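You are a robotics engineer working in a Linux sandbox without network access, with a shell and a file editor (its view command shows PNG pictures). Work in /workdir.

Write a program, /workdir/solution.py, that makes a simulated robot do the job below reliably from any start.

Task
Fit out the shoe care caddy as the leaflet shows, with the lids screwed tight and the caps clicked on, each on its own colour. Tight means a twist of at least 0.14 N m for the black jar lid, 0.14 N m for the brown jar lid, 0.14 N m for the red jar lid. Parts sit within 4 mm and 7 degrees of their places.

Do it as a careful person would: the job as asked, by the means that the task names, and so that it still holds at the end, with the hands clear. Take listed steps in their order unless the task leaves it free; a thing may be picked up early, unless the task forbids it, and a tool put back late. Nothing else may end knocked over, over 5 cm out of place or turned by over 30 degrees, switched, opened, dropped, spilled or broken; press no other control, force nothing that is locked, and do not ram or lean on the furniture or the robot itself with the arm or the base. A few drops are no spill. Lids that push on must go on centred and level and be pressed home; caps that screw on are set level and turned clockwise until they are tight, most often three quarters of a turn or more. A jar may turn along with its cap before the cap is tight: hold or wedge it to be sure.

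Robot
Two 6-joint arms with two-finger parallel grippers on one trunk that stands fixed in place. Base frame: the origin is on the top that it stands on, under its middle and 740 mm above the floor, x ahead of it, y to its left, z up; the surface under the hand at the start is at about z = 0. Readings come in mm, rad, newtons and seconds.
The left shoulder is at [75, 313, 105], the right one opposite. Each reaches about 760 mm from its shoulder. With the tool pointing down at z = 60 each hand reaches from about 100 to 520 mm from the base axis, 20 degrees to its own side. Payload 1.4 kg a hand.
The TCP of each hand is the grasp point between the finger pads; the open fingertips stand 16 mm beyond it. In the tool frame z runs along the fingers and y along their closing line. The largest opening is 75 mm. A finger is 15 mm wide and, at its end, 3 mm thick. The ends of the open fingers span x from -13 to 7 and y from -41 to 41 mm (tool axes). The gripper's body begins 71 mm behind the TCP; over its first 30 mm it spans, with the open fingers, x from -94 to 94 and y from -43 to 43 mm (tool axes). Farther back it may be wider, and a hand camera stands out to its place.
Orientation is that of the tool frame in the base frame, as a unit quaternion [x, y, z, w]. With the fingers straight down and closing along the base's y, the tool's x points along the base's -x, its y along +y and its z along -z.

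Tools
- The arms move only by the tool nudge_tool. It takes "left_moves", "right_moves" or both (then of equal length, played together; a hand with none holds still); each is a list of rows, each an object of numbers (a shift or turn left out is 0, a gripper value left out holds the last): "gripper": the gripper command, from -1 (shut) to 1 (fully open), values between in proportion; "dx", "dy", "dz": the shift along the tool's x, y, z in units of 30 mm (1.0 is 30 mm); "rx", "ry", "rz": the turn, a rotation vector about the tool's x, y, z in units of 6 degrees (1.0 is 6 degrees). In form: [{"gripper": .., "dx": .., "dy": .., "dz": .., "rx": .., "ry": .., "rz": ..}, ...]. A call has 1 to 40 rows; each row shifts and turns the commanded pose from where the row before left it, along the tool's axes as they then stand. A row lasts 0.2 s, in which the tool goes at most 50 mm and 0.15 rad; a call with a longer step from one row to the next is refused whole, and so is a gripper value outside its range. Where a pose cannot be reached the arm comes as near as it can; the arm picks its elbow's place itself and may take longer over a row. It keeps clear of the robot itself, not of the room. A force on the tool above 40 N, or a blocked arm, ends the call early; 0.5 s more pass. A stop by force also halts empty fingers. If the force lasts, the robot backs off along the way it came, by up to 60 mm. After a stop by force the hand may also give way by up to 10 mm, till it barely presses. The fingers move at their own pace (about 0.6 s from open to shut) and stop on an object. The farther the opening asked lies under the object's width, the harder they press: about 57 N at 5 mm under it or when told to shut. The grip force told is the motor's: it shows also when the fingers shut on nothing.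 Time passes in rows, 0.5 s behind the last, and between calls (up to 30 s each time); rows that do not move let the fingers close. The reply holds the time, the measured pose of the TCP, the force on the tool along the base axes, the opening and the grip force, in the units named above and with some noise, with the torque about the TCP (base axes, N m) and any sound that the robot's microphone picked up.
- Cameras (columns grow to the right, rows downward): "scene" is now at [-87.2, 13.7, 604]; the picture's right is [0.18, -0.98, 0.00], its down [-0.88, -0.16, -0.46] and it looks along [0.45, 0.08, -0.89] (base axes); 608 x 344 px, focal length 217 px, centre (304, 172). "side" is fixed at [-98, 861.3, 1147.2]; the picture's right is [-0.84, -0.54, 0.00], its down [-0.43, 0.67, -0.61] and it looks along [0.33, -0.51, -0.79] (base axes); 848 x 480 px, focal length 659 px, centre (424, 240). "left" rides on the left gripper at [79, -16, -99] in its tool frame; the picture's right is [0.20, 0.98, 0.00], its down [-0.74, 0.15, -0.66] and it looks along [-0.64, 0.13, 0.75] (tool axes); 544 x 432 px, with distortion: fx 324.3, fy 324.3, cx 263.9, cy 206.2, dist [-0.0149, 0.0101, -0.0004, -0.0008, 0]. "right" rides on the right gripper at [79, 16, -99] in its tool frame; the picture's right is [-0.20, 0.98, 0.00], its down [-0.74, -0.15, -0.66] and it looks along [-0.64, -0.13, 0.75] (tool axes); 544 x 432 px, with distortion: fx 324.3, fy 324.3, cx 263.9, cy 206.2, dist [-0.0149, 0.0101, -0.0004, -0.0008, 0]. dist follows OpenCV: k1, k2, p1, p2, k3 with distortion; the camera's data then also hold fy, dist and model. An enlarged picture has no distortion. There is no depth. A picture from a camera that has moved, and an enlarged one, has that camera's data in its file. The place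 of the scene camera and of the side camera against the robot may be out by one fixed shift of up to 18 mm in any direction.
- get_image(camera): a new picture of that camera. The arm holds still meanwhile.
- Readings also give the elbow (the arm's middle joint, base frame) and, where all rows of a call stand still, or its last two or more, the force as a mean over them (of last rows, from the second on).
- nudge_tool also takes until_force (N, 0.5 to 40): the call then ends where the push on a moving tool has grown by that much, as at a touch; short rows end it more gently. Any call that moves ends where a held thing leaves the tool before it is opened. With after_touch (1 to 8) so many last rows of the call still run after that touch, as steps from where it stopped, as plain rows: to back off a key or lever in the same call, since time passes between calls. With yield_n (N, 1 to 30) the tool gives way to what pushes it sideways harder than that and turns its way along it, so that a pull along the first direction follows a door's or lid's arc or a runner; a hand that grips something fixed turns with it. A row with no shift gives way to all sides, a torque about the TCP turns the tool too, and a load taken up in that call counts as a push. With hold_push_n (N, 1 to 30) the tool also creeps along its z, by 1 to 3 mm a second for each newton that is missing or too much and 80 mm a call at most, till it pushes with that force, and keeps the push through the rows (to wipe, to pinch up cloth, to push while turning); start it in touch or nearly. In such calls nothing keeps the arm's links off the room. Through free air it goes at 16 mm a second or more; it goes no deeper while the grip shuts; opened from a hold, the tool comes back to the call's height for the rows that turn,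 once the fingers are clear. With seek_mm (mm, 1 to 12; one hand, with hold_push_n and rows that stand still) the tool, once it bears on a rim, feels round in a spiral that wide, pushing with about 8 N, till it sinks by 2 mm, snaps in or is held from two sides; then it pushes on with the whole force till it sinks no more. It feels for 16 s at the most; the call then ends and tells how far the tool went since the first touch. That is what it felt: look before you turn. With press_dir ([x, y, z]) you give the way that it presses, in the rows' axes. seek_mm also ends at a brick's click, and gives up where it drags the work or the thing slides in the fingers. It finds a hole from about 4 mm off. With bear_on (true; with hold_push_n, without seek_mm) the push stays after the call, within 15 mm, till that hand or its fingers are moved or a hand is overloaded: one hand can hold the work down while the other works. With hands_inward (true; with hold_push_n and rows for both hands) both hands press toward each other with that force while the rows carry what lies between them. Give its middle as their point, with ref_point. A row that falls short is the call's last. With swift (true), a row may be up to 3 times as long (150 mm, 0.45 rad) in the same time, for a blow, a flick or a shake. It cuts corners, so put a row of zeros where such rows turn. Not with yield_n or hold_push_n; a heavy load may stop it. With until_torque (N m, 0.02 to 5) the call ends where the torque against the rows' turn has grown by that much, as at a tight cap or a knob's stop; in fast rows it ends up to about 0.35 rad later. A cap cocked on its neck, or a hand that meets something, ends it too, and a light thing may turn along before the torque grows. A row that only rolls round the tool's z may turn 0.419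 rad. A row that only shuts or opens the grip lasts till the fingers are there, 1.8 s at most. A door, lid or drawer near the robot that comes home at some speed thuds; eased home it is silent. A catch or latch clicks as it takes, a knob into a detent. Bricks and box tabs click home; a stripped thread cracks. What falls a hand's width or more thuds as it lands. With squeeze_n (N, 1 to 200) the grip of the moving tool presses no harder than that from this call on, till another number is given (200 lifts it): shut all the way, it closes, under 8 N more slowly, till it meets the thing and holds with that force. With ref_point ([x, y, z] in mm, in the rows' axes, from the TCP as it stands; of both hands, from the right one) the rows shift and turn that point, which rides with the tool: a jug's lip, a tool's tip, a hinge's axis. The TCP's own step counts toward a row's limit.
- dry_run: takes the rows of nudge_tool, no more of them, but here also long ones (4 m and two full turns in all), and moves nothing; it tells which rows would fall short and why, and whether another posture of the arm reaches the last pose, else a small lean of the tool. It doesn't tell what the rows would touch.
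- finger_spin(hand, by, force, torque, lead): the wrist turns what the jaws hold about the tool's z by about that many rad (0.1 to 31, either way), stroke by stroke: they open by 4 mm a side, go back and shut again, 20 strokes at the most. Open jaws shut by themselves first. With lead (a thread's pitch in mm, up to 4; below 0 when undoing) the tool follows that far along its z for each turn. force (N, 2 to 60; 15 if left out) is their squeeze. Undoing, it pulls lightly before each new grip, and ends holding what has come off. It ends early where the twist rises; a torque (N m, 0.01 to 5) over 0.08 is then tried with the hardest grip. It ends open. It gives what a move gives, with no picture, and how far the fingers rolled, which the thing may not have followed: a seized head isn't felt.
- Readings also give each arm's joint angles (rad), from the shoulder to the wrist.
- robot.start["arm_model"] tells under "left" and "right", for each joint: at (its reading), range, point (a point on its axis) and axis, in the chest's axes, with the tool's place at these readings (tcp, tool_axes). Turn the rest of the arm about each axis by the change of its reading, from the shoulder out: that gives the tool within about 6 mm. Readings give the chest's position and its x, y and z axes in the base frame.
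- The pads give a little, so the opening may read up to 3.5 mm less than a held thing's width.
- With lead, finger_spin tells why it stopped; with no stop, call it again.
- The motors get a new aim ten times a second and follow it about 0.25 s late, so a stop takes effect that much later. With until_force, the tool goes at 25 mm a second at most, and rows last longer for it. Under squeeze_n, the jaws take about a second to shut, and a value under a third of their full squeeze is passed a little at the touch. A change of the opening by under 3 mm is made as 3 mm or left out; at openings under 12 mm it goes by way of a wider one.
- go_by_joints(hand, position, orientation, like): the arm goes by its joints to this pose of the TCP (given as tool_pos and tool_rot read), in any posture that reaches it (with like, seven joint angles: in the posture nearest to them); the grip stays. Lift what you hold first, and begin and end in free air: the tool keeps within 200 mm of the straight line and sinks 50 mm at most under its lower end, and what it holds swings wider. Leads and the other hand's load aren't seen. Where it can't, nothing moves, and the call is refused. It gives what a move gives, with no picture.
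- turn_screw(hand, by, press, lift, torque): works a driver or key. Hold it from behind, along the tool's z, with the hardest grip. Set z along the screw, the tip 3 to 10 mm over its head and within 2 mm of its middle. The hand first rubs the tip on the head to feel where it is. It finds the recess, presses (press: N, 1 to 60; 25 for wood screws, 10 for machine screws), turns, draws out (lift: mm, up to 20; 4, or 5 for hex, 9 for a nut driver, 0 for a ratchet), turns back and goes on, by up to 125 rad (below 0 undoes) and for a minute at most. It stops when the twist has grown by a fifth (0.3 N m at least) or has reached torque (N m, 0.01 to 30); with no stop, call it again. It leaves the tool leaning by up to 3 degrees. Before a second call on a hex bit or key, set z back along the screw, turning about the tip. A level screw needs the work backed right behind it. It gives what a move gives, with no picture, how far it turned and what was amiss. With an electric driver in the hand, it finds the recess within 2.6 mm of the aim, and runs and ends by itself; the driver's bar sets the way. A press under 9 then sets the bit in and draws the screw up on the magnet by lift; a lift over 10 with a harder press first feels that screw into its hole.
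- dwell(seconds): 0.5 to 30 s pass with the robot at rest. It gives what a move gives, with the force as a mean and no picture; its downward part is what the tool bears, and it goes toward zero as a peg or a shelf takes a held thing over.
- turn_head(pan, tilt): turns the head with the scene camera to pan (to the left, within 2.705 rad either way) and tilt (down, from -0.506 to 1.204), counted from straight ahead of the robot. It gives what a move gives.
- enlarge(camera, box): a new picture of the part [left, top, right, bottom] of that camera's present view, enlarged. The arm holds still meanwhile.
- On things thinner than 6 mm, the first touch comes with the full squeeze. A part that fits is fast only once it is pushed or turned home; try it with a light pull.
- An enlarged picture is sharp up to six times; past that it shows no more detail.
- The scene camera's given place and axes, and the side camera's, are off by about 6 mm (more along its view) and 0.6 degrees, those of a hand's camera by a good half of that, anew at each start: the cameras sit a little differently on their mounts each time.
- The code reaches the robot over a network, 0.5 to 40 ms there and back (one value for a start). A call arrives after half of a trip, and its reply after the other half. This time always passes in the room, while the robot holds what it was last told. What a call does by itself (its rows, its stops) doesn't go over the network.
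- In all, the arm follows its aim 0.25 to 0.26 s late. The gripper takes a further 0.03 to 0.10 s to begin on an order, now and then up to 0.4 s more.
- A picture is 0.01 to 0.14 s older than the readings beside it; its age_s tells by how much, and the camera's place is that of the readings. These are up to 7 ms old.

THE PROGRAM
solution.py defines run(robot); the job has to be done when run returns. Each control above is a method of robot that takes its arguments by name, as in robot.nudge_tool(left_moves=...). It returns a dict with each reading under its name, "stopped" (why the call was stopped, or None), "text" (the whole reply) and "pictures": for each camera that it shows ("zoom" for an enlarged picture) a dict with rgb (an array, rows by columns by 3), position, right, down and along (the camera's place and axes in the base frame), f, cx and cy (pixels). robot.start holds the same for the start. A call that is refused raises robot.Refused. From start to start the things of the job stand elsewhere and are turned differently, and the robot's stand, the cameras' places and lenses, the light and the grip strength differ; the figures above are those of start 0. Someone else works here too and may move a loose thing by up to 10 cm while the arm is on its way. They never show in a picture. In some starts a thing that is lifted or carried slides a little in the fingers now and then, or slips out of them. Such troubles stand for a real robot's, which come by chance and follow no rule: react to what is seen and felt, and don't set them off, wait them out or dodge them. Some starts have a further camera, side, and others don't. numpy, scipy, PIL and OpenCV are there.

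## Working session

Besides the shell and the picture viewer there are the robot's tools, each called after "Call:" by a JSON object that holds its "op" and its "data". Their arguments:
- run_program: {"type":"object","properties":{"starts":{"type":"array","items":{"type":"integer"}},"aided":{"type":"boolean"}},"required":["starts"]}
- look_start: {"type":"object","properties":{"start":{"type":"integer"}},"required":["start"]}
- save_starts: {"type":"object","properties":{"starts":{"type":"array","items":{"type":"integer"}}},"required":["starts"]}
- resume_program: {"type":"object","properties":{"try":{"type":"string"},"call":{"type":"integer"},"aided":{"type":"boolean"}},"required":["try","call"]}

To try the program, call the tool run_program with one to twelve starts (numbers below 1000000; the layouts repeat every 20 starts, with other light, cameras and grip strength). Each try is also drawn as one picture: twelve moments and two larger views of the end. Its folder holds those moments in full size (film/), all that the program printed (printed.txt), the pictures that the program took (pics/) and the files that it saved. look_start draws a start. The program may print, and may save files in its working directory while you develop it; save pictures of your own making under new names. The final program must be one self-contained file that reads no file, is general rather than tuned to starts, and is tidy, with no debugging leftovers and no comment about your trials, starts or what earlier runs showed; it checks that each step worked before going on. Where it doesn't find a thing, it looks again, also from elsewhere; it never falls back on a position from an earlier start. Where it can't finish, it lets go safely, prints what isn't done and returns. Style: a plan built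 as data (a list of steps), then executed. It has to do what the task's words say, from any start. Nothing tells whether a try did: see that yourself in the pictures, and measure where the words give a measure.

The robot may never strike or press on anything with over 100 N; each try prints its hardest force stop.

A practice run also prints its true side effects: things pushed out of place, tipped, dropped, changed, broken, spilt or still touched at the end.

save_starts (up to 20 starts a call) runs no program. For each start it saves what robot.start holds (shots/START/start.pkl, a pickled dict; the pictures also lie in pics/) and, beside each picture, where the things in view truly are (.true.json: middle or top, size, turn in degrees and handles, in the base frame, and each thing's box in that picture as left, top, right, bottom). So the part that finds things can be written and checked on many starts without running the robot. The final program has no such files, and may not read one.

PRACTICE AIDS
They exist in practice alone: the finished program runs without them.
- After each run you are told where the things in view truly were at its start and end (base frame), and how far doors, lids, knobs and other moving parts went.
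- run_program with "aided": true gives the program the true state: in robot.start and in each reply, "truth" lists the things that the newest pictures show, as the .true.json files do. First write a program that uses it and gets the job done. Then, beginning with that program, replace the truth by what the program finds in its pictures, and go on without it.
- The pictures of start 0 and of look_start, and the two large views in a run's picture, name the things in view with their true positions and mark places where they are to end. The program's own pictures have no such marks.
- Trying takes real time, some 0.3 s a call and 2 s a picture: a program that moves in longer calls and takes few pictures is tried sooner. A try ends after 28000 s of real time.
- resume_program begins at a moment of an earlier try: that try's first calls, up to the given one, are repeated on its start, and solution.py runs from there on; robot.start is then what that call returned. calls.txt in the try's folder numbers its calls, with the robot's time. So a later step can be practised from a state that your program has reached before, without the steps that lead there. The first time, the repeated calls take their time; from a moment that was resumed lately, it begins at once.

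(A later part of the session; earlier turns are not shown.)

```bash
cd /workdir/dev && wc -l *.py && cat parts.py planning.py
```

```text
    69 basic.py
   176 belief.py
    15 build.py
    30 bundle.py
    11 d2.py
    30 dbg.py
    83 devlog.py
    32 dims.py
    44 e1.py
   172 e2.py
    48 e3.py
    26 e4.py
   116 e9.py
     4 ed.py
    13 f1.py
    20 f2.py
    39 f3.py
    14 g0.py
    40 g1.py
    12 g2.py
    19 g3.py
    34 g4.py
    39 g5.py
    30 g6.py
    61 g7.py
    16 h1.py
    13 h2.py
    17 h3.py
    41 h4.py
    46 h5.py
    36 h6.py
   321 handling.py
    16 ins.py
   121 job.py
    27 k0.py
    18 k1.py
   136 kin.py
    40 mock.py
    49 mock2.py
   138 models.py
    18 mont.py
     7 offl.py
    43 p1.py
    18 p2.py
    19 p3.py
   104 parts.py
   251 planning.py
    16 q1.py
    14 q2.py
    18 q3.py
    14 q4.py
     7 q5.py
    11 q6.py
    37 refit.py
   164 rig.py
    23 s1.py
    18 s2.py
    16 s3.py
    21 s4.py
    10 s5.py
    14 s6.py
    27 s7.py
    20 s9.py
   153 solid.py
    12 spring.py
    22 spring2.py
   323 survey.py
    17 t1.py
    21 t2.py
    16 t3.py
    11 t4.py
    10 t5.py
   381 vision.py
    30 vv.py
    14 vz.py
   138 x.py
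  4250 total
from belief import *

# ------------------------------------------------------------------- parts

PAD = np.array([-2.0, 0.0, 8.0])  # the middle of the finger pads, in the tool's frame


@dataclass(frozen=True)
class Kind:
    build: object  # makes the shape
    width: float  # between the fingers
    spots: tuple  # (x, z) where the pads may take it, the best first
    depth: float  # how far it goes into or onto its seat
    squeeze: float = 200.0
    round: bool = True
    stands: bool = True  # on the bare table


DIVIDER = Kind(divider_shape, 6.0, ((28, 29), (45, 29), (-15, 29), (-45, 29)), 42.0, round=False, stands=False)
PANEL = Kind(panel_shape, 6.0, ((0, 104), (62, 84), (-62, 84), (85, 58), (-85, 58)), 42.0, round=False, stands=False)
HORN = Kind(horn_shape, 4.0, ((0, 90),), 28.3, round=False, stands=False)
JAR = Kind(jar_shape, 50.0, ((0, 27),), 9.6)
LID = Kind(lid_shape, 52.0, ((0, 10.5), (0, 12.5), (0, 15)), 8.0)
BOTTLE = Kind(bottle_shape, 30.0, ((0, 60), (0, 45)), 17.6)
CAP = Kind(cap_shape, 29.8, ((0, 14), (0, 17)), 18.0)
DAUBER = Kind(dauber_shape, 25.0, ((0, 96),), 29.6, stands=False)


@dataclass(frozen=True)
class Step:
    """One line of the leaflet: a part, what it goes on, and where on that."""
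    name: str
    kind: Kind
    colour: str
    base: str
    seat: tuple  # x, y, z and turn (degrees) in the base's frame
    action: str = "insert"
    racked: tuple = None  # x and y of its holder on the rack


PLAN = [
    Step("first divider", DIVIDER, None, "caddy", (-47.5, 0, FLOOR, 90), racked=(0, -55)),
    Step("second divider", DIVIDER, None, "caddy", (47.5, 0, FLOOR, 90), racked=(0, -110)),
    Step("handle panel", PANEL, None, "caddy", (0, 0, FLOOR, 0), racked=(0, 0)),
    Step("black jar", JAR, "black", "caddy", (-95, -45, FLOOR, 0)),
    Step("brown jar", JAR, "brown", "caddy", (0, -45, FLOOR, 0)),
    Step("red jar", JAR, "red", "caddy", (95, -45, FLOOR, 0)),
    Step("black lid", LID, "black", "black jar", (0, 0, 38, 0), "screw"),
    Step("brown lid", LID, "brown", "brown jar", (0, 0, 38, 0), "screw"),
    Step("red lid", LID, "red", "red jar", (0, 0, 38, 0), "screw"),
    Step("white bottle", BOTTLE, "white", "caddy", (-76, 49, FLOOR, 0)),
    Step("blue bottle", BOTTLE, "blue", "caddy", (114, 49, FLOOR, 0)),
    Step("white cap", CAP, "white", "white bottle", (0, 0, 76, 0), "click"),
    Step("blue cap", CAP, "blue", "blue bottle", (0, 0, 76, 0), "click"),
    Step("black dauber", DAUBER, "black", "caddy", (-117, 49, FLOOR, 0), racked=(-35, -177)),
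    Step("brown dauber", DAUBER, "brown", "caddy", (-22, 49, FLOOR, 0), racked=(35, -177)),
    Step("red dauber", DAUBER, "red", "caddy", (73, 49, FLOOR, 0), racked=(-105, -177)),
    Step("shoe horn", HORN, None, "caddy", (20, 49, FLOOR, 0), racked=(100, -177)),
]


class Part(Thing):
    finest = 2.2

    def __init__(self, belief, step):
        kind = step.kind
        super().__init__(belief, step.name, kind.build(PAINT[step.colour]) if step.colour else kind.build())
        self.step, self.kind = step, kind
        self.guesses = [(0.0, np.eye(4))]  # poses from its own that a view left open, with their scores
        self.seat = pose(step.seat[:3], rot("z", deg(step.seat[3])))
        sides = np.vstack([self.shape.edges(np.array(eye))[0] for eye in ((FAR, 0, 0), (0, FAR, 0))])
        self.skin = sides[np.unique((sides // 7).astype(int), axis=0, return_index=True)[1]]

    def spread(self, shift, turn):
        """As spread_of; a round part's turn about its own axis is of no interest."""
        return spread_of(shift, np.broadcast_to(turn, 3) * [1, 1, 0.01 if self.kind.round else 1])

    def fills(self, opening):
        """Whether shut fingers that stand this far apart can be holding the part."""
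        return 0.85 * self.kind.width - 1.5 < opening < self.kind.width + 3

    def tilt_between(self, a, b):
        """The angle between two of its poses, but for a round part's turn about its own axis."""
        return np.arccos(np.clip(a[:3, 2] @ b[:3, 2], -1, 1)) if self.kind.round else gap(a, b)[1]

    def differs(self, a, b):
        return gap(a, b)[0] > 10 or self.tilt_between(a, b) > deg(6)

    def resting(self, xy, axes, level):
        """The pose with these axes whose middle is over xy and that touches the level."""
        lowest = (np.vstack(self.shape.corners) @ axes[2]).min()
        return pose([*(xy - (axes @ self.shape.middle)[:2]), level - lowest], axes)

    def attitudes(self):
        """The ways it can stand or lie on a flat top, and how likely each is."""
        turns = [rot("z", a) for a in np.arange(0, 2 * np.pi, deg(15))]
        lying = [turn @ rot("x", np.pi / 2) for turn in turns]
        if not self.kind.round:
            return [(lying, 1.0), (turns[:12], 0.9)]
        return [([np.eye(3)], 1.0), (lying, 0.65 if self.kind is LID else 0.95), ([rot("x", np.pi)], 0.7)]

    def balls(self, frame):
        """Its skin in this pose, as balls of no size."""
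        return np.c_[apply(frame, self.skin), np.zeros(len(self.skin))]
from parts import *

# ---------------------------------------------------------------- planning

LEEWAY = 16.0  # the least clearance on the way
TIPS = (0, 0, 16)  # the fingertips, in the tool's frame
STAND = Shape(tubes=[(0, 0, 0, 55, 0, 70, DARK), (-20, 0, 0, 45, 70, 300, DARK), (-60, 0, 0, 60, 300, 600, DARK)],
              vague=[(box(15, 105, s * 195, s * 405, 0, 10), DARK) for s in BOTH], step=FAR)


@lru_cache(maxsize=None)
def gripper_skin(opening):
    """Points on the fingers and balls that fill the gripper: x, y, z and radius."""
    balls = [(x, y, -83, 12) for x in (-82, -63, -44, -25, -6) for y in (-33, -11, 11, 33)]
    balls += [(-44, 0, z, 36) for z in (-118, -150)] + [(x, 0, -110, 14) for x in (5, 30, 55)] + [(79, 0, -104, 30)]
    for z in np.linspace(FINGER[0, 0], FINGER[-1, 0], 14):
        x0, x1, inner, outer = (np.interp(-z, -FINGER[:, 0], column) for column in FINGER.T[1:])
        for s in BOTH:
            balls += [(x, s * (opening / 2 + outer), z, 0) for x in np.linspace(x0, x1, int((x1 - x0) / 9) + 2)]
            balls += [(x, s * (opening / 2 + inner), z, 0) for x in (x0, x1)]
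    return np.array(balls, float)


def arm_skin(arm, q, opening, load=None):
    """The balls that fill the arm at these readings; load is a part and its pose in the hand."""
    tool, points, spins = chain(arm.hand, arm.actual(q))
    hand = gripper_skin(round(opening))
    elbow, knuckle, wrist = points[2:5]
    balls = [np.c_[apply(tool, hand[:, :3]), hand[:, 3]],
             np.c_[[wrist, wrist + 55 * spins[4], knuckle, 0.7 * knuckle + 0.3 * elbow], [42, 38, 50, 42]]]
    if load:
        balls.append(load[0].balls(tool @ load[1]))
    return np.vstack(balls)


def clearances(balls, bodies):
    """The gap between the balls and the table, and each body that is near them."""
    gaps = [(balls[:, 2] - balls[:, 3]).min()]
    for shape, frame in bodies:
        local = (balls[:, :3] - frame[:3, 3]) @ frame[:3, :3]
        near = np.maximum(shape.low - local, local - shape.high).max(1) < balls[:, 3] + 25
        if near.any():
            gaps.append((shape.distance(local[near]) - balls[near, 3]).min())
    return np.array(gaps)


def own_room(hand, q):
    """The gap between the hand and the upper arm or its foot."""
    tool, points, _ = chain(hand, q)
    balls, gaps = apply(tool, [(79, -16 * SIDE[hand], -119), (-36, 0, -54)]), []
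    for a, b, girth in ((points[1], points[2], 0), (points[0] * [1, 1, 0], points[0], 10)):
        share = np.clip((balls - a) @ (b - a) / ((b - a) @ (b - a)), 0, 1)
        gaps.append(np.linalg.norm(balls - a - share[:, None] * (b - a), axis=1) - [66, 112] - girth)
    return np.min(gaps)


def awkwardness(arm, q):
    """A cost for joint angles; infinite when they are out of reach."""
    if slack(q) < 0.03:
        return np.inf
    room = own_room(arm.hand, q) if q[2] > 1.8 else FAR
    if room < 11:
        return np.inf
    return (2 * np.exp(-slack(q) / 0.08) + 4 * np.exp(-(q[2] - LOW[2]) / 0.25) + 8 * np.exp(-room / 12)
            + 0.4 * q[4] ** 2 + 0.1 * q[5] ** 2)


@dataclass
class Stance:
    """Where the tool is as it takes or sets down a part, and the ways there."""
    rest: np.ndarray  # the part's pose
    tool: np.ndarray
    back: np.ndarray  # the open hand, drawn back
    lifted: np.ndarray  # the hand with the part lifted clear
    cost: float
    sweep: float = 0.0  # how far the hand can turn a lid from here


@dataclass
class Leg:
    """One carry of a part, from a stance to a stance."""
    arm: Arm
    hold: np.ndarray  # the part's pose in the hand
    source: Stance
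    target: Stance
    cost: float
    base: Thing = None  # what the part is set on; None for the table
    seat: np.ndarray = None  # its pose there
    strain: tuple = (0.0, 0.0, 0.0)  # on the seat: the hand's turn, its push, and a correction of that


def holds(part, lying):
    """The poses that a part may have in the hand, with their costs, the best first."""
    tilts = range(-170, 181, 10) if lying else range(-20, 51, 10)
    found = [(0.3 * rank + min(((tilt - 15) / 35) ** 2, 1.5), inv(pose([x, 0, z], tool_axes(0, deg(tilt))) @ pose(-PAD)))
             for rank, (x, z) in enumerate(part.kind.spots) for tilt in tilts]
    return sorted(found, key=lambda entry: entry[0])


def twins(part, rest):
    """The poses in which a part looks the same and can be taken with a level grip."""
    if not part.kind.round:
        return [rest, rest @ pose(rotation=rot("z", np.pi))]
    if abs(rest[2, 2]) > 0.7:
        level, turns = -np.arctan2(rest[1, 0], rest[0, 0]) * np.sign(rest[2, 2]), np.arange(36) * 10
    else:
        level, turns = np.arctan2(rest[2, 1], rest[2, 0]), (0, 180, 12, -12, 168, 192)
    return [rest @ pose(rotation=rot("z", level + deg(turn))) for turn in turns]


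def tipped(tool, pivot, swing, angle):
    """The tool turned about a point so that it points farther away from the shoulder."""
    turn = expm(-angle * rot("z", swing)[:, 1])
    return pose(pivot + turn @ (tool[:3, 3] - pivot), turn @ tool[:3, :3])


def stand_off(part, hold):
    """How far the hand draws back for its fingertips to clear the part."""
    points = apply(hold, part.skin)
    return float(np.clip(32 - points[np.abs(points[:, 0]) < 30, 2].min(), 40, 75))


class Planner:
    """Finds grasps and ways for one part among the bodies around it."""

    def __init__(self, part, bodies, room=2.0):
        self.part, self.bodies, self.memory = part, [*bodies, (STAND, np.eye(4))], {}
        self.room = room  # the least clearance at a grasp

    def crowding(self, arm, tool, opening, extra=()):
        """A cost for how near the hand comes to other things; infinite when it touches."""
        gaps = clearances(arm_skin(arm, arm.joints_for(tool), opening), [*self.bodies, *extra])
        return np.inf if gaps.min() < self.room else float(np.sum(4 * np.exp(-gaps / 4)))

    def rise(self):
        """How far the part has to be lifted to come out of where it is."""
        return next((z for z in range(15, 55, 5)
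                     if clearances(self.part.balls(shifted(self.part.frame, z * UP)), self.bodies).min() > 5), 55)

    def options(self, arm, hold, rest, rise):
        """The stances for each twin of the pose, with only the cost of their joint angles."""
        back = pose([0, 0, -stand_off(self.part, hold)])
        for twin in twins(self.part, rest):
            tool = twin @ inv(hold)
            stance = Stance(twin, tool, tool @ back, shifted(tool, rise * UP), np.inf)
            if tool[2, 2] < 0.35:
                stance.cost = awkwardness(arm, arm.joints_for(tool))
            q, excess = arm.joints_for(stance.back) if stance.cost < np.inf else None, 0.0
            if q is not None and q[3] > HIGH[3] - 0.06:
                excess = min(q[3] - HIGH[3] + 0.08, deg(15))
                stance.back = tipped(stance.back, apply(stance.back, TIPS), q[0], excess)
            if stance.cost < np.inf:
                ends = (awkwardness(arm, arm.joints_for(end)) for end in (stance.back, stance.lifted))
                stance.cost = max(stance.cost, *ends) + 8 * excess
            yield stance

    def stance(self, arm, hold, rest, rise, margin, near=None):
        """The best stance at a pose of the part, or None; margin is the fingers' gap
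        to the part when open, and near is a pose of the tool to keep close to."""
        options = [s for s in self.options(arm, hold, rest, rise) if s.cost < np.inf]
        for stance in options:
            stance.cost += 0 if near is None else 3 * gap(stance.tool, near)[1]
        best, opening = None, self.part.kind.width + 2 * margin
        for stance in sorted(options, key=lambda s: s.cost):
            if best and stance.cost >= best.cost:
                break
            stance.cost += self.crowding(arm, stance.tool, opening, [(self.part.shape, stance.rest)])
            if stance.cost < (best.cost if best else np.inf):
                ways = (blend(stance.tool, stance.back, 0.4), stance.back, blend(stance.tool, stance.lifted, 0.5),
                        stance.lifted)
                stance.cost += max(self.crowding(arm, tool, opening) for tool in ways)
            if stance.cost < (best.cost if best else np.inf):
                best = stance
        return best

    def turning_stance(self, arm, hold, rest, rise, margin):
        """The stance from which the hand can turn a lid farthest clockwise, or None."""
        options, opening = list(self.options(arm, hold, rest, rise)), self.part.kind.width + 2 * margin
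        for stance in options:
            if stance.cost < np.inf:
                stance.cost += self.crowding(arm, stance.tool, opening)
        best, best_cost = None, np.inf
        for first, stance in enumerate(options):
            for count in range(2, 10):
                costs = [options[first - k].cost for k in range(count + 1)]
                cost = 0.5 * (max(costs) + np.mean(costs)) + 14 / count
                if cost < best_cost and self.crowding(arm, stance.back, opening) < np.inf:
                    best, best_cost = replace(stance, cost=cost, sweep=deg(10 * count)), cost
        return best

    def leg(self, arms, start, goal, lying=False, bound=np.inf):
        """The best carry between two sites, or None.  A site gives the stance for an arm and a hold."""
        best = None
        for arm in arms:
            for number, (cost, hold) in enumerate(holds(self.part, lying)):
                stances = []
                for site in (goal, start):
                    if cost < bound:
                        key = (site, arm.hand, lying, number)
                        if key not in self.memory:
                            self.memory[key] = site(arm, hold)
                        stances.append(self.memory[key])
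                        cost += stances[-1].cost if stances[-1] else np.inf
                if cost < bound and self.way(arm, arm.joints_for(stances[1].lifted), arm.joints_for(stances[0].lifted),
                                             self.part.kind.width, (self.part, hold)):
                    best, bound = Leg(arm, hold, stances[1], stances[0], cost), cost
        return best

    def ladder(self, arm, q, opening, load):
        """Joint angles that climb from q, tipping the hand outward only as far as it has to."""
        def room(joints):
            return clearances(arm_skin(arm, joints, opening, load), self.bodies).min()

        rungs, rooms = [q], [room(q)]
        for _ in range(16):
            tool = arm.tool_at(rungs[-1])
            pivot, swing, options = apply(tool, load[1][:3, 3] if load else TIPS), rungs[-1][0], []
            for tip, inward in ((0, 0), (4, 0), (0, 8), (8, 0), (4, 8), (12, 0), (8, 12), (0, -8), (8, -8), (4, -20)):
                step = 14 * UP - inward * rot("z", swing)[:, 0]
                joints = arm.joints_for(shifted(tipped(tool, pivot, swing, deg(tip)), step))
                if (slack(joints) >= min(0.05, slack(rungs[-1])) and joints[2] > min(0.6, rungs[-1][2] - 0.01)
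                        and own_room(arm.hand, joints) >= min(15, own_room(arm.hand, rungs[-1]))):
                    options.append((room(joints), joints))
                    if options[-1][0] >= min(rooms[-1] - 0.5, LEEWAY):
                        break
            best = max(options, key=lambda entry: entry[0], default=(-np.inf, None))
            if best[0] < min(rooms[-1] - 0.5, 4.0):
                break
            rooms.append(best[0])
            rungs.append(best[1])
        return rungs, rooms

    def free(self, arm, a, b, opening, load, leeway):
        count = int(np.abs((b - a) * [500, 500, 400, 280, 220, 160]).max() / 18) + 2
        probes = (a + (b - a) * (k + 1) / count for k in np.argsort(np.arange(1, count) * 0.618 % 1))
        return all(clearances(arm_skin(arm, q, opening, load), self.bodies).min() >= leeway and own_room(arm.hand, q) > 8
                   for q in probes)

    def way(self, arm, start, goal, opening, load=None):
        """Joint angles to pass from start to goal, or None."""
        (up, up_rooms), (down, down_rooms) = (self.ladder(arm, q, opening, load) for q in (start, goal))
        pairs = [(i, j) for i in range(len(up)) for j in range(len(down)) if min(up_rooms[i], down_rooms[j]) >= LEEWAY]
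        pairs.sort(key=lambda pair: sum(pair) + 0.5 * max(pair))
        for i, j in pairs[:40:2] + pairs[40::6] + pairs[-1:]:
            if self.free(arm, up[i], down[j], opening, load, LEEWAY):
                return up[:i + 1] + down[j::-1]
        for i, j in pairs[-1:]:
            high = np.array([(up[i][0] + down[j][0]) / 2, 0.0, 1.3, 0.9, 0.0, (up[i][5] + down[j][5]) / 2])
            if all(self.free(arm, q, high, opening, load, LEEWAY) for q in (up[i], down[j])):
                return up[:i + 1] + [high] + down[j::-1]
        return None
```

```bash
cd /workdir/dev && cat rig.py job.py
```

```text
from planning import *
from devlog import *  # dev

# --------------------------------------------------------------------- rig


class Trouble(Exception):
    """A step did not go as expected."""


def rows_between(poses):
    """The rows of nudge_tool that lead from each pose to the next."""
    twists = [twist_of(a, b) / np.repeat([30.0, deg(6)], 3) for a, b in zip(poses, poses[1:])]
    return [dict(zip(("dx", "dy", "dz", "rx", "ry", "rz"), map(float, twist))) for twist in twists]


def eased(place, pace):
    """Poses along place(0..1) that start and stop gently, at most pace mm apart."""
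    probes = [place(share) for share in np.linspace(0, 1, 7)]
    length = 6 * max(max(d, 330 * a) for d, a in map(gap, probes, probes[1:])) / pace
    count = int(np.ceil(length + min(2.0, 0.5 * length) + 1e-6))
    speeds = np.minimum(np.minimum(np.arange(count), np.arange(count)[::-1]) + 1, 3)
    return [place(share) for share in np.cumsum(speeds) / speeds.sum()]


class Rig:
    """The robot with its cameras, and what is known of the things around it."""

    def __init__(self, robot):
        self.robot, self.belief, self.things = robot, Belief(), {}
        self.arms = [Arm(self.belief, hand) for hand in SIDE]
        self.head = Node(self.belief, np.eye(4), np.zeros((6, 6)))
        self.wide, self.snaps = None, 0
        for arm in self.arms:
            arm.read(robot.start)
            arm.aimed = arm.reading

    def call(self, control, **arguments):
        reply = getattr(self.robot, control)(**arguments)
        for arm in self.arms:
            arm.read(reply)
        self.snaps += "snap" in reply["text"].partition("heard:")[2].partition("\n")[0]
        log_call(self, control, arguments, reply)  # dev
        return reply

    # ---- moving

    def nudge(self, arm, poses, grip=None, touch=False, **options):
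        """One call that leads the arm's reading through these poses; grip is an opening in mm.
        In touch with something, the arm is meant to lag behind its aim."""
        rows = rows_between([arm.aimed, *poses]) or [{}]
        if grip is not None:
            rows[0]["gripper"] = float(np.clip(grip / 37.5 - 1, -1, 1))
        reply = self.call("nudge_tool", **{arm.hand + "_moves": rows}, **options)
        log_spring(arm, [] if reply["stopped"] else poses)  # dev
        if reply["stopped"] or "hold_push_n" in options:
            arm.aimed = arm.reading
        elif poses:
            scatter = 0.3 + max(np.multiply(gap(arm.aimed, poses[-1]), [1, 300])) / 150
            arm.aimed = blend(poses[-1], arm.reading, 0.0 if touch else min(scatter, 1.0))
        if arm.load and not arm.load.fills(arm.opening):
            part, arm.load = arm.load, None
            part.put(part.frame, part.spread(10, 10))
            part.known = False
            raise Trouble(f"the {part.name} slipped out of the fingers")
        return reply

    def follow(self, arm, stations, grip=None, pace=40.0):
        """Pass through these joint angles in free air."""
        poses = []
        for a, b in zip([arm.q, *stations], stations):
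            poses += eased(lambda share: forward(arm.hand, a + share * (b - a)), pace)
        for first in range(0, len(poses), 40):
            stopped = self.nudge(arm, poses[first:first + 40], grip)["stopped"]
            if stopped:
                raise Trouble(f"the {arm.hand} arm was stopped on its way: {stopped}")

    def aim(self, arm, tool):
        """What the arm reads when its tool truly has this pose."""
        q = arm.joints_for(tool)
        if slack(q) < -0.02:
            raise Trouble(f"the {arm.hand} arm can't reach there")
        return forward(arm.hand, q)

    def glide(self, arm, tool, pace=12.0, grip=None, **options):
        """Take the tool along a straight line to a pose."""
        start = arm.frame @ inv(arm.reading) @ arm.aimed
        poses = eased(lambda share: self.aim(arm, blend(start, tool, share)), max(pace, gap(start, tool)[0] / 30))
        return self.nudge(arm, poses, grip, **options)

    def grip(self, arm, opening, **options):
        return self.nudge(arm, [], opening, **options)

    # ---- looking

    def bodies(self, *without):
        """The shapes and poses of all that is known, but for the given things and arms."""
        found = [(thing.shape, thing.frame) for thing in self.things.values() if thing.placed and thing not in without]
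        for arm in self.arms:
            found += [] if arm in without else [(arm.shape, arm.frame), *arm.links()]
        return found

    def view_of(self, camera, picture):
        view = View(picture, camera.frame)
        view.camera = camera
        balance(view, self.bodies())
        log_view(self, view, picture)  # dev
        return view

    def hand_view(self, arm):
        return self.view_of(arm.camera, self.robot.get_image(camera=arm.hand)["pictures"][arm.hand])

    def wide_view(self):
        self.wide = self.view_of(self.head, self.robot.get_image(camera="scene")["pictures"]["scene"])
        return self.wide

    def head_view(self, point, focal):
        """An enlarged view from the head around a point in the room."""
        self.wide.frame = self.head.frame
        half = self.wide.size / 2 * self.wide.f / focal
        middle = np.clip(self.wide.project(point), half, self.wide.size - half)
        reply = self.robot.enlarge(camera="scene", box=[*map(float, middle - half), *map(float, middle + half)])
        return self.view_of(self.head, reply["pictures"]["zoom"])

    def fit(self, view, thing, doubt=0.0, within=FAR):
        """Fit a thing in a view, starting from the belief with some more doubt, or within so many mm of it."""
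        view.frame, frame = view.camera.frame, thing.frame
        riders = [other for other in self.things.values() if other.done and other.parent is thing]
        spread, others = self.belief.relative(view.camera, thing)[2] + doubt, self.bodies(thing, *riders)
        spread = np.linalg.inv(np.linalg.inv(spread) + np.linalg.inv(spread_of(within, FAR)))

        def edges_at(place):
            return outline(view, thing.shape, place, others, [(rider.shape, rider.local) for rider in riders])

        points, tangents = edges_at(frame)[:2]
        if len(points) < 8:
            return Fit(frame, np.zeros((6, 6)))
        scale = view.f * np.mean(1 / np.linalg.norm(apply(frame, points) - view.frame[:3, 3], axis=1))
        if scale > 1.2 * thing.finest:
            view, scale = view.shrunk(scale / thing.finest), thing.finest
        jacobian = edge_geometry(view, frame, points, tangents)[2]
        blur = np.sqrt(np.mean(np.sum(jacobian @ spread * jacobian, 1)))
        fit = align(view, edges_at, frame, frame, spread, (5, 3, 2, 2)) if blur < 3.5 else Fit(frame, np.zeros((6, 6)))
        if fit.merit < (0.75 if blur < 2.5 else 0.85) and blur > 1.0:
            searched = search(view, edges_at, frame, spread)
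            fit = searched if searched.merit > fit.merit + 0.02 and searched.hits > fit.hits else fit
        fit.good = fit.merit > 0.5 and fit.count >= min(15 + 4 * blur, 150)
        # Neighbouring edges share their errors, so many count little more than a few.
        fit.trust = min(40 / max(fit.count, 40) * 0.5 / (0.25 + (0.25 * scale) ** 2), 1.0)
        log_fit(self, view, thing, fit, blur, spread)  # dev
        return fit

    def accept(self, view, thing, fit):
        """Correct the belief by a fit."""
        self.belief.absorb(view.camera, thing, inv(view.camera.frame) @ fit.frame, fit.information, fit.trust)

    def sight(self, view, thing, doubt=None):
        """Look for a thing where it should be, and take in what is seen."""
        fit = self.fit(view, thing, 0.0 if doubt is None else doubt)
        if fit.good:
            if doubt is not None:
                thing.loosen(doubt)
            self.accept(view, thing, fit)
        return fit
from handling import *

# --------------------------------------------------------------------- job

ATTEMPTS = 7  # for each step of the plan


class Job(Handler):
    """Works through the plan, and starts a step afresh when something has gone wrong."""

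    def carry(self, part, aside=False):
        """Move a part to its seat, or to a place on the way there."""
        if isinstance(part.parent, Arm):
            leg = self.leg = self.leg_in_hand(part, aside)
        else:
            leg = self.leg = self.next_leg(part)
            self.take(part, leg)
        self.bring(part, leg)
        snaps = self.snaps
        if leg.base is None:
            self.set_down(leg)
        else:
            self.insert(part, leg)
        if part.step.action == "click" and leg.base:
            self.click(part, leg, snaps)
        self.release(part, leg)

    def withdraw(self, arm):
        """Take a hand out of where it was at work, with what it holds."""
        if not arm.load and 3 < arm.opening < 70 and arm.squeezing:
            self.grip(arm, arm.opening + 2 * NARROW)
        self.glide(arm, arm.frame)
        if arm.load:
            self.follow(arm, Planner(arm.load, []).ladder(arm, arm.q, arm.opening, (arm.load, arm.load.local))[0][1:5], pace=10)
        self.park(arm)

    def review(self, part, closely):
        """See whether things are where they should be, and search for those that aren't."""
        self.wide_view()
        for name in (*NEEDED, "mat"):
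            thing = self.things[name]
            if not (thing.known and self.confirm(self.head_view(apply(thing.frame, thing.shape.middle), 600), thing).good):
                log('lost', name)  # dev
                turns = [thing.frame[:3, :3] @ turn for turn in headings(range(-30, 31, 10))]
                self.find_furnishing(thing, thing.frame[:2, 3], 140, turns)
                log('found', name, thing.frame[:3, 3], truth_of(name))  # dev
        held = isinstance(part.parent, Arm)
        for other in dict.fromkeys(self.loose() + [part] * (not held)):
            if not (other.known and self.confirm(self.head_view(other.frame[:3, 3], 800), other).good):
                log('missing', other.name, truth_of(other.step.colour or other.name.split()[-1]))  # dev
                other.known, last = False, other.frame[:2, 3]
                self.search_by_head([other], [last, *TILES])
                self.search_by_hands([other], [last, *SMALL_TILES])
                log('found', other.name, other.known, other.frame[:3, 3], other.frame[2, :3])  # dev
        if closely and part.parent is None:
            self.inspect([part])

    def install(self, part):
        """Do one step of the plan."""
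        base = self.things[part.step.base]
        for attempt in range(ATTEMPTS):
            try:
                if attempt or not part.known:
                    for arm in self.arms:
                        self.withdraw(arm)
                    self.review(part, closely=attempt > 1)
                if not part.known:
                    raise Trouble(f"the {part.name} is not to be seen")
                if isinstance(part.parent, Arm) and attempt % 2 == 0:
                    self.carry(part, aside=True)
                for _ in range(3):
                    if part.parent is not base:
                        self.carry(part)
                if part.parent is not base:
                    raise Trouble(f"the {part.name} doesn't get to its seat")
                if part.step.action == "screw":
                    self.screw(part)
                part.done = True
                checkpoint(self, 'done ' + part.name)  # dev
                return
            except (Trouble, self.robot.Refused) as trouble:
                print(f"{part.name}: {trouble}")
                log('TROUBLE', part.name, trouble); checkpoint(self, 'trouble')  # dev
        raise Trouble(f"the {part.name} could not be fitted")

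    def let_go(self, arm):
        """Put down what the hand holds: in a free place or, failing that, on what is under it."""
        try:
            self.carry(arm.load, aside=True)
        except (Trouble, self.robot.Refused):
            if arm.load:
                self.glide(arm, shifted(arm.frame, -arm.load.balls(arm.load.frame)[:, 2].min() * UP), 5, until_force=8)
                part, arm.load = arm.load, None
                self.grip(arm, part.kind.width + 2 * WIDE)
                part.ride(None, part.spread(1, 1))

    def finish(self):
        """Leave the hands empty and clear of the work."""
        for arm in self.arms:
            try:
                if arm.load:
                    self.let_go(arm)
                self.withdraw(arm)
            except (Trouble, self.robot.Refused) as trouble:
                print(trouble)


def run(robot):
    robot = Counted(robot)  # dev
    job = Job(robot)
    try:
        job.survey()
        checkpoint(job, 'survey')  # dev
        for step in PLAN:
            job.install(job.things[step.name])
    except (Trouble, robot.Refused) as trouble:
        print(trouble)
        log('GAVE UP', trouble)  # dev
    job.finish()
    undone = [part.name for part in job.parts() if not part.done]
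    print("Not done: " + ", ".join(undone) if undone else "The caddy is fitted out.")
```

```bash
cd /workdir/dev && cat handling.py
```

```text
from survey import *

# ---------------------------------------------------------------- handling

WIDE, NARROW = 6.0, 3.5  # the gap between each open finger and a part that it takes, or lets go
STIFF_LINE = np.array([-0.21, 0.0, -0.98])  # from the TCP through the wrist, in the tool's axes
SNAP = 1.6  # how far a cap goes down as it clicks
TIGHT = 0.14  # N m
THREAD, RUN = deg(450), 3.7  # how far a lid turns on its thread, and how far it goes down


class Handler(Survey):
    """Takes parts and brings them to where they go, under the eyes of the cameras."""

    # ---- planning

    def spots(self, part):
        """Free places on the table where a part can be stood for a new grasp, the handiest first."""
        places = np.array([(x, y, 20.0) for x in range(150, 500, 25) for y in range(-400, 250, 25)])
        room = np.full(len(places), 70.0)
        for shape, frame in [*self.bodies(part, self.things["mat"], *self.arms), (STAND, np.eye(4))]:
            for z in (4, 20, 45):
                room = np.minimum(room, shape.distance(apply(inv(frame), places * [1, 1, 0] + z * UP)))
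        reach = np.array([np.hypot(places[:, 0] - 60, places[:, 1] - 300 * side) for side in SIDE.values()])
        costs = np.abs(reach - 340).max(0) - 3 * room
        found, (level, margin) = [], self.terrain(places)
        for k in np.argsort(costs):
            if room[k] > part.kind.width / 2 + (30 if level[k] else 18) and margin[k] > part.kind.width / 2 + 3:
                rest = pose([*places[k, :2], level[k]])
                found += [rest] if all(gap(rest, other)[0] > 70 for other in found) else []
        return found[:7]

    def next_leg(self, part, room=2.0):
        """The carry to make now: to the part's seat, or to a spot from where that is easier."""
        planner, base = Planner(part, self.bodies(part, *self.arms), room), self.things[part.step.base]
        rise, lying = planner.rise(), part.frame[2, 2] < 0.7

        def start(arm, hold):
            return planner.stance(arm, hold, part.frame, rise, WIDE)

        def goal(arm, hold):
            return planner.stance(arm, hold, base.frame @ part.seat, part.kind.depth + 14, NARROW)

        best = planner.leg(self.arms, start, goal, lying)
        bound = np.inf if best is None else best.cost - 10
        if bound > 6 and part.kind.stands:
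            for rest in self.spots(part):
                def spot(arm, hold, rest=rest):
                    return planner.stance(arm, hold, rest, 15, WIDE)

                second = planner.leg(self.arms, spot, goal, False, bound)
                first = second and planner.leg(self.arms, start, spot, lying, bound - second.cost)
                if first:
                    best, bound, base = first, first.cost + second.cost - 2, None
        if best is None and room > 0:
            return self.next_leg(part, -1.0)
        if best is None:
            raise Trouble(f"the {part.name} can't be reached")
        grasp = inv(part.frame) @ best.source.tool
        best.base, best.seat = base, (np.eye(4) if base is None else inv(base.frame)) @ best.target.tool @ inv(grasp)
        log('leg', part.name, best.arm.hand, 'to', base and base.name, 'cost %.1f' % best.cost, 'hold', inv(best.hold)[:3, 3], inv(best.hold)[:3, 2])  # dev
        return best

    def leg_in_hand(self, part, aside):
        """The carry for a part that is held: to its seat or, with aside, only to a place of rest."""
        arm, rack = part.parent, self.things["rack"]
        sites = [] if aside else [(self.things[part.step.base], part.seat, part.kind.depth + 14)]
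        if part.step.racked:
            sites.append((rack, pose([*part.step.racked, MAT_TOP]), part.kind.depth + 14))
        else:
            sites += [(None, rest, 15) for rest in self.spots(part)]
        for room in (2.0, -1.0):
            for base, seat, rise in sites:
                ground = np.eye(4) if base is None else base.frame
                planner = Planner(part, self.bodies(part, *self.arms), room)
                stance = planner.stance(arm, part.local, ground @ seat, rise, NARROW)
                if stance:
                    return Leg(arm, part.local, None, stance, stance.cost, base, inv(ground) @ stance.rest)
        raise Trouble(f"there is no place to put the {part.name}")

    # ---- taking and bringing

    def reach(self, part, leg):
        """Put the open fingers round a part."""
        arm, source = leg.arm, leg.source
        grasp, back = inv(part.frame) @ source.tool, inv(source.tool) @ source.back
        ground = part.parent or self.ground_near(part.frame[:2, 3])
        things = [thing for thing in (ground.parent, ground, part) if thing]
        near = [other for other in self.loose() if other.known and 0 < gap(other.frame, part.frame)[0] < 130]
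        self.go_alone(arm, arm.joints_for(source.back), min(part.kind.width + 2 * WIDE, 75))
        for thing, fit in zip(things + near, self.look(arm, *things, *near)):
            if not fit.good and (thing is part or thing in near and fit.count > 80 and fit.share < 0.3):
                raise Trouble(f"the {thing.name} is not where it was")
        if gap(arm.frame, part.frame @ grasp @ back)[0] > 2.5:
            self.glide(arm, part.frame @ grasp @ back)
        self.glide(arm, part.frame @ grasp, pace=8)
        fit = self.look(arm, *things)[-1]
        if fit.count > 30 and fit.share < 0.4:
            raise Trouble(f"the {part.name} is not between the fingers")
        if gap(arm.frame, part.frame @ grasp)[0] > 1.5:
            self.glide(arm, part.frame @ grasp)

    def take(self, part, leg):
        arm, source = leg.arm, leg.source
        self.reach(part, leg)
        self.grip(arm, 0, squeeze_n=part.kind.squeeze)
        if not part.fills(arm.opening):
            raise Trouble(f"the fingers missed the {part.name}")
        self.clasp(arm, part)
        self.glide(arm, shifted(arm.frame, source.lifted[:3, 3] - source.tool[:3, 3]), pace=6)
        self.look(arm, part)

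    def clasp(self, arm, part):
        """The fingers have shut on a part, which centres it between them."""
        local = inv(arm.frame) @ part.frame
        axis = 2 if part.kind.round else 1
        wanted = unit(local[:3, axis] * ([1, 0, 1] if part.kind.round else [0, 1, 0]))
        local = pose(PAD) @ pose(rotation=expm(np.cross(local[:3, axis], wanted))) @ pose(-PAD) @ local
        local[1, 3] = 0
        pads = adjoint(inv(local) @ pose(PAD))
        part.put(local, pads @ spread_of([1, 0.3, 1], [0.8, 1.5, 0.8]) @ pads.T + spread_of(0.01, 0.001), arm)
        arm.load, part.guesses = part, [(0.0, np.eye(4))]

    def seat_of(self, leg):
        return leg.seat if leg.base is None else leg.base.frame @ leg.seat

    def over(self, leg, height, turn=0.0):
        """The tool's pose that holds the part this far over its seat, and turned so far clockwise."""
        hold = leg.arm.load.local if leg.arm.load else leg.hold
        return self.seat_of(leg) @ pose(height * UP, rot("z", -turn)) @ inv(hold)

    def height(self, leg):
        return leg.arm.load.frame[2, 3] - self.seat_of(leg)[2, 3]

    def approach(self, leg):
        """Joint angles that lead down to just over the seat."""
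        arm, part = leg.arm, leg.arm.load
        q = inverse(arm.hand, self.aim(arm, self.over(leg, part.kind.depth + 10)))
        return Planner(part, self.bodies(arm, part)).ladder(arm, q, arm.opening, (part, part.local))[0][3::-1]

    def bring(self, part, leg):
        """Carry the part to its seat, and have a look from well above."""
        self.travel(leg.arm, self.approach(leg)[0])
        part.loosen(self.doubt(part) / 30)
        fit = self.look(leg.arm, *self.surroundings(leg))[0]
        if leg.base and fit.count > 100 and not fit.good:
            raise Trouble(f"the {self.surroundings(leg)[0].name} is not where it was")
        self.follow(leg.arm, self.approach(leg)[-3:], pace=15)

    def surroundings(self, leg):
        if isinstance(leg.base, Part):
            return [self.things["caddy"], leg.arm.load, leg.base]
        return [leg.base or self.ground_near(leg.seat[:2, 3]), leg.arm.load]

    def line_up(self, part, leg):
        """Set the part right over its seat, as the hand's camera and the head see it."""
        things = self.surroundings(leg)
        fits = self.look(leg.arm, *things)
        view = self.head_view(part.frame[:3, 3], 1000 if part.kind.round else 800)
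        if not ([self.confirm(view, thing) for thing in things][0].good or fits[0].good):
            raise Trouble(f"the {things[0].name} is not where it was")
        log('rel', twist_of(self.seat_of(leg), part.frame) * [1, 1, 1, 57, 57, 57], 'sd', np.sqrt(np.diag(self.belief.relative(leg.base or self.head, part)[2]))[:3])  # dev
        self.glide(leg.arm, self.over(leg, part.kind.depth + 3), pace=4)

    def lower(self, leg, height, pace=2.5, **options):
        self.glide(leg.arm, self.over(leg, height), pace, touch=True, **options)
        log('lower', round(height, 1), twist_of(self.seat_of(leg), leg.arm.load.frame) * [1, 1, 1, 57, 57, 57])  # dev
        return self.height(leg)

    def sink(self, leg):
        """Lower the part bit by bit; False if it comes to bear before it is home."""
        top = min(self.height(leg), leg.arm.load.kind.depth) - 7
        return all(self.lower(leg, height) < max(height + 5, 2.5) for height in np.linspace(top, -3, int(top / 10) + 2))

    def feel(self, part, leg):
        """Feel round for the opening from its rim; True if the part has dropped in."""
        arm, before = leg.arm, self.height(leg)
        self.nudge(arm, [arm.aimed] * 2, hold_push_n=8, seek_mm=6, press_dir=(-arm.frame[2, :3]).tolist())
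        if self.height(leg) > before - 3:
            return False
        local = inv(leg.base.frame) @ part.frame
        self.belief.absorb(leg.base, part, pose([*leg.seat[:2, 3], local[2, 3]], local[:3, :3]),
                           np.diag([2.0, 2.0, 0, 0, 0, 0]), with_prior=False)
        return True

    def insert(self, part, leg):
        for attempt in range(4):
            self.line_up(part, leg)
            if self.sink(leg) or (part.kind.round or attempt) and self.feel(part, leg) and self.sink(leg):
                self.lower(leg, 0)
                return
            self.glide(leg.arm, self.over(leg, part.kind.depth + 8), pace=4)
        raise Trouble(f"the {part.name} doesn't go in")

    def set_down(self, leg):
        """Lower the part till it stands on the table."""
        self.lower(leg, 4, pace=6)
        for height in (0, -3, -6):
            self.lower(leg, height)
            if leg.arm.force[2] > 3:
                break
        self.lower(leg, self.height(leg) + 0.5)

    def push_at(self, leg, turn, force):
        """The force on the tool as it bears on its seat.  The soft wrist would rather push
        along the fingers; a little of that is left, but too little to shove the caddy."""
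        line = self.over(leg, 0, turn)[:3, :3] @ STIFF_LINE
        slant = line[:2] / line[2]
        return force * np.r_[slant * min(1, 0.15 / (np.linalg.norm(slant) + 1e-6)), 1]

    def bear(self, leg, *strain, pace=20):
        """Go over to another turn, push and correction of the push."""
        def place(share):
            turn, force, correction = (a + share * (b - a) for a, b in zip(leg.strain, strain))
            q = inverse(arm.hand, self.aim(arm, self.over(leg, 0, turn)))
            push = self.push_at(leg, turn, force) + correction
            return forward(arm.hand, strained(arm.hand, q, self.seat_of(leg)[:3, 3], push))

        arm = leg.arm
        stopped = self.nudge(arm, eased(place, pace), touch=True)["stopped"]
        leg.strain = strain
        if stopped:
            raise Trouble(f"the {arm.hand} hand was stopped as it pushed: {stopped}")

    def press(self, leg, force):
        """Bear on the seat till the readings show about this force."""
        turn, _, correction = leg.strain
        self.bear(leg, turn, min(force, 24), correction)
        for _ in range(5):
            missing = self.push_at(leg, turn, force) - leg.arm.force
            if np.linalg.norm(missing) < 3:
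                break
            step = 0.8 * missing * min(1, 10 / np.linalg.norm(missing))
            self.bear(leg, turn, force, leg.strain[2] + step - self.push_at(leg, turn, force - leg.strain[1]))

    def click(self, cap, leg, snaps):
        """Push a cap on, harder and harder, till it is heard to snap."""
        for force in range(14, 48, 5):
            if self.snaps > snaps or np.linalg.norm(leg.arm.force) > 32:
                break
            self.bear(leg, 0.0, force, 0.0)
        self.bear(leg, 0.0, 0.0, 0.0)
        if self.snaps == snaps:
            raise Trouble(f"the {cap.name} doesn't click")
        leg.seat[2, 3] -= SNAP

    def release(self, part, leg):
        arm, arm.load = leg.arm, None
        self.grip(arm, max(part.kind.width + 2 * NARROW, 13))
        part.put(leg.seat, part.spread([0.5, 0.5, 0.3], 0.5), leg.base)
        self.things["caddy"].loosen(spread_of([2, 2, 0], [0, 0, 1]))
        self.glide(arm, arm.frame @ inv(leg.target.tool) @ leg.target.back, pace=8)
        self.verify(part, arm, leg.seat)

    def verify(self, part, arm, seat):
        """See from the hand and from the head that a part sits where it was put."""
        ground, fits = self.ground_near(part.frame[:2, 3]), []
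        for view in (self.hand_view(arm), self.head_view(part.frame[:3, 3], 900)):
            self.confirm(view, ground)
            fits.append(self.confirm(view, part))
        shift, turn = gap(seat, part.local)
        log('seated', part.name, twist_of(seat, part.local) * [1, 1, 1, 57, 57, 57], [(round(f.share, 2), f.count) for f in fits], truth_of(part.step.colour or part.name.split()[-1]))  # dev
        if max(fit.share for fit in fits) < 0.33 and sum(fit.count for fit in fits) > 60:
            part.ride(None, part.spread(1, 1))
            raise Trouble(f"the {part.name} is not where it was put")
        if part.parent and (shift > 4 or turn > deg(7)):
            part.ride(None, part.spread(1, 1))
            raise Trouble(f"the {part.name} sits askew")

    # ---- screwing

    def turning_leg(self, lid, room=2.0):
        """The grasp to turn a lid by."""
        planner, legs = Planner(lid, self.bodies(lid, *self.arms), room), []
        for tilt in range(-20, 51, 5):
            hold = inv(pose([0, 0, 10.5 if room > 1 else 12.5], tool_axes(0, deg(tilt))) @ pose(-PAD))
            for arm in self.arms:
                stance = planner.turning_stance(arm, hold, lid.parent.frame @ lid.seat, 5, NARROW)
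                if stance:
                    legs.append(Leg(arm, hold, stance, stance, stance.cost + ((tilt - 15) / 22) ** 2, lid.parent,
                                    inv(lid.parent.frame) @ stance.rest))
        if not legs and room > -1:
            return self.turning_leg(lid, room - 1.5)
        if not legs:
            raise Trouble(f"there is no room to turn the {lid.name}")
        return min(legs, key=lambda leg: leg.cost)

    def stroke(self, leg, force):
        """Grip the lid, turn it under a push, let go and turn back; gives the twist reached."""
        arm, sweep = leg.arm, leg.target.sweep
        self.grip(arm, 0, squeeze_n=200)
        if not leg.arm.opening > LID.width - 4:
            raise Trouble("the fingers missed the lid")
        self.press(leg, force)
        self.bear(leg, sweep, *leg.strain[1:], pace=25)
        twist = arm.moment[2] + np.cross(arm.frame[:3, 3] - self.seat_of(leg)[:3, 3], arm.force)[2] / 1000
        self.bear(leg, sweep, 0.0, 0.0)
        self.grip(arm, LID.width + 2 * NARROW)
        self.bear(leg, 0.0, 0.0, 0.0, pace=40)
        return twist

    def screw(self, lid):
        """Run the lid down under a light push.  Then tighten it under a hard one, which keeps the jar from turning."""
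        leg, caddy = self.turning_leg(lid), self.things["caddy"]
        log('turning', leg.arm.hand, 'cost %.1f' % leg.cost, 'sweep %.0f' % np.degrees(leg.target.sweep), inv(leg.hold)[:3, 2])  # dev
        self.reach(lid, leg)
        turned, proofs = 0.0, 0
        while proofs < 2 or turned < THREAD + deg(70):
            if turned > 2 * THREAD:
                raise Trouble(f"the {lid.name} doesn't get tight")
            turned += leg.target.sweep
            twist = self.stroke(leg, np.interp(turned - THREAD, deg([-130, -50, 100, 250]), [10, 28, 30, 33]))
            proofs += turned > THREAD and twist > 1.1 * TIGHT
            leg.seat[2, 3] = lid.seat[2, 3] - RUN * min(turned / THREAD, 1)
            lid.put(leg.seat.copy(), lid.spread([0.5, 0.5, 0.8], 0.5), leg.base)
            caddy.loosen(spread_of([1, 1, 0], [0, 0, 0.3]))
            self.look(leg.arm, caddy, lid)
            log('stroke %.0f' % np.degrees(turned), 'twist %.2f' % twist, 'F', leg.strain, lid.local[:3, 3], truth_of(lid.step.colour))  # dev
        self.glide(leg.arm, leg.arm.frame @ inv(leg.target.tool) @ leg.target.back, pace=8)
        lid.put(shifted(leg.seat, RUN / 2 * UP), lid.spread([0.4, 0.4, 2.5], 1), leg.base)
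        self.verify(lid, leg.arm, leg.seat)
```

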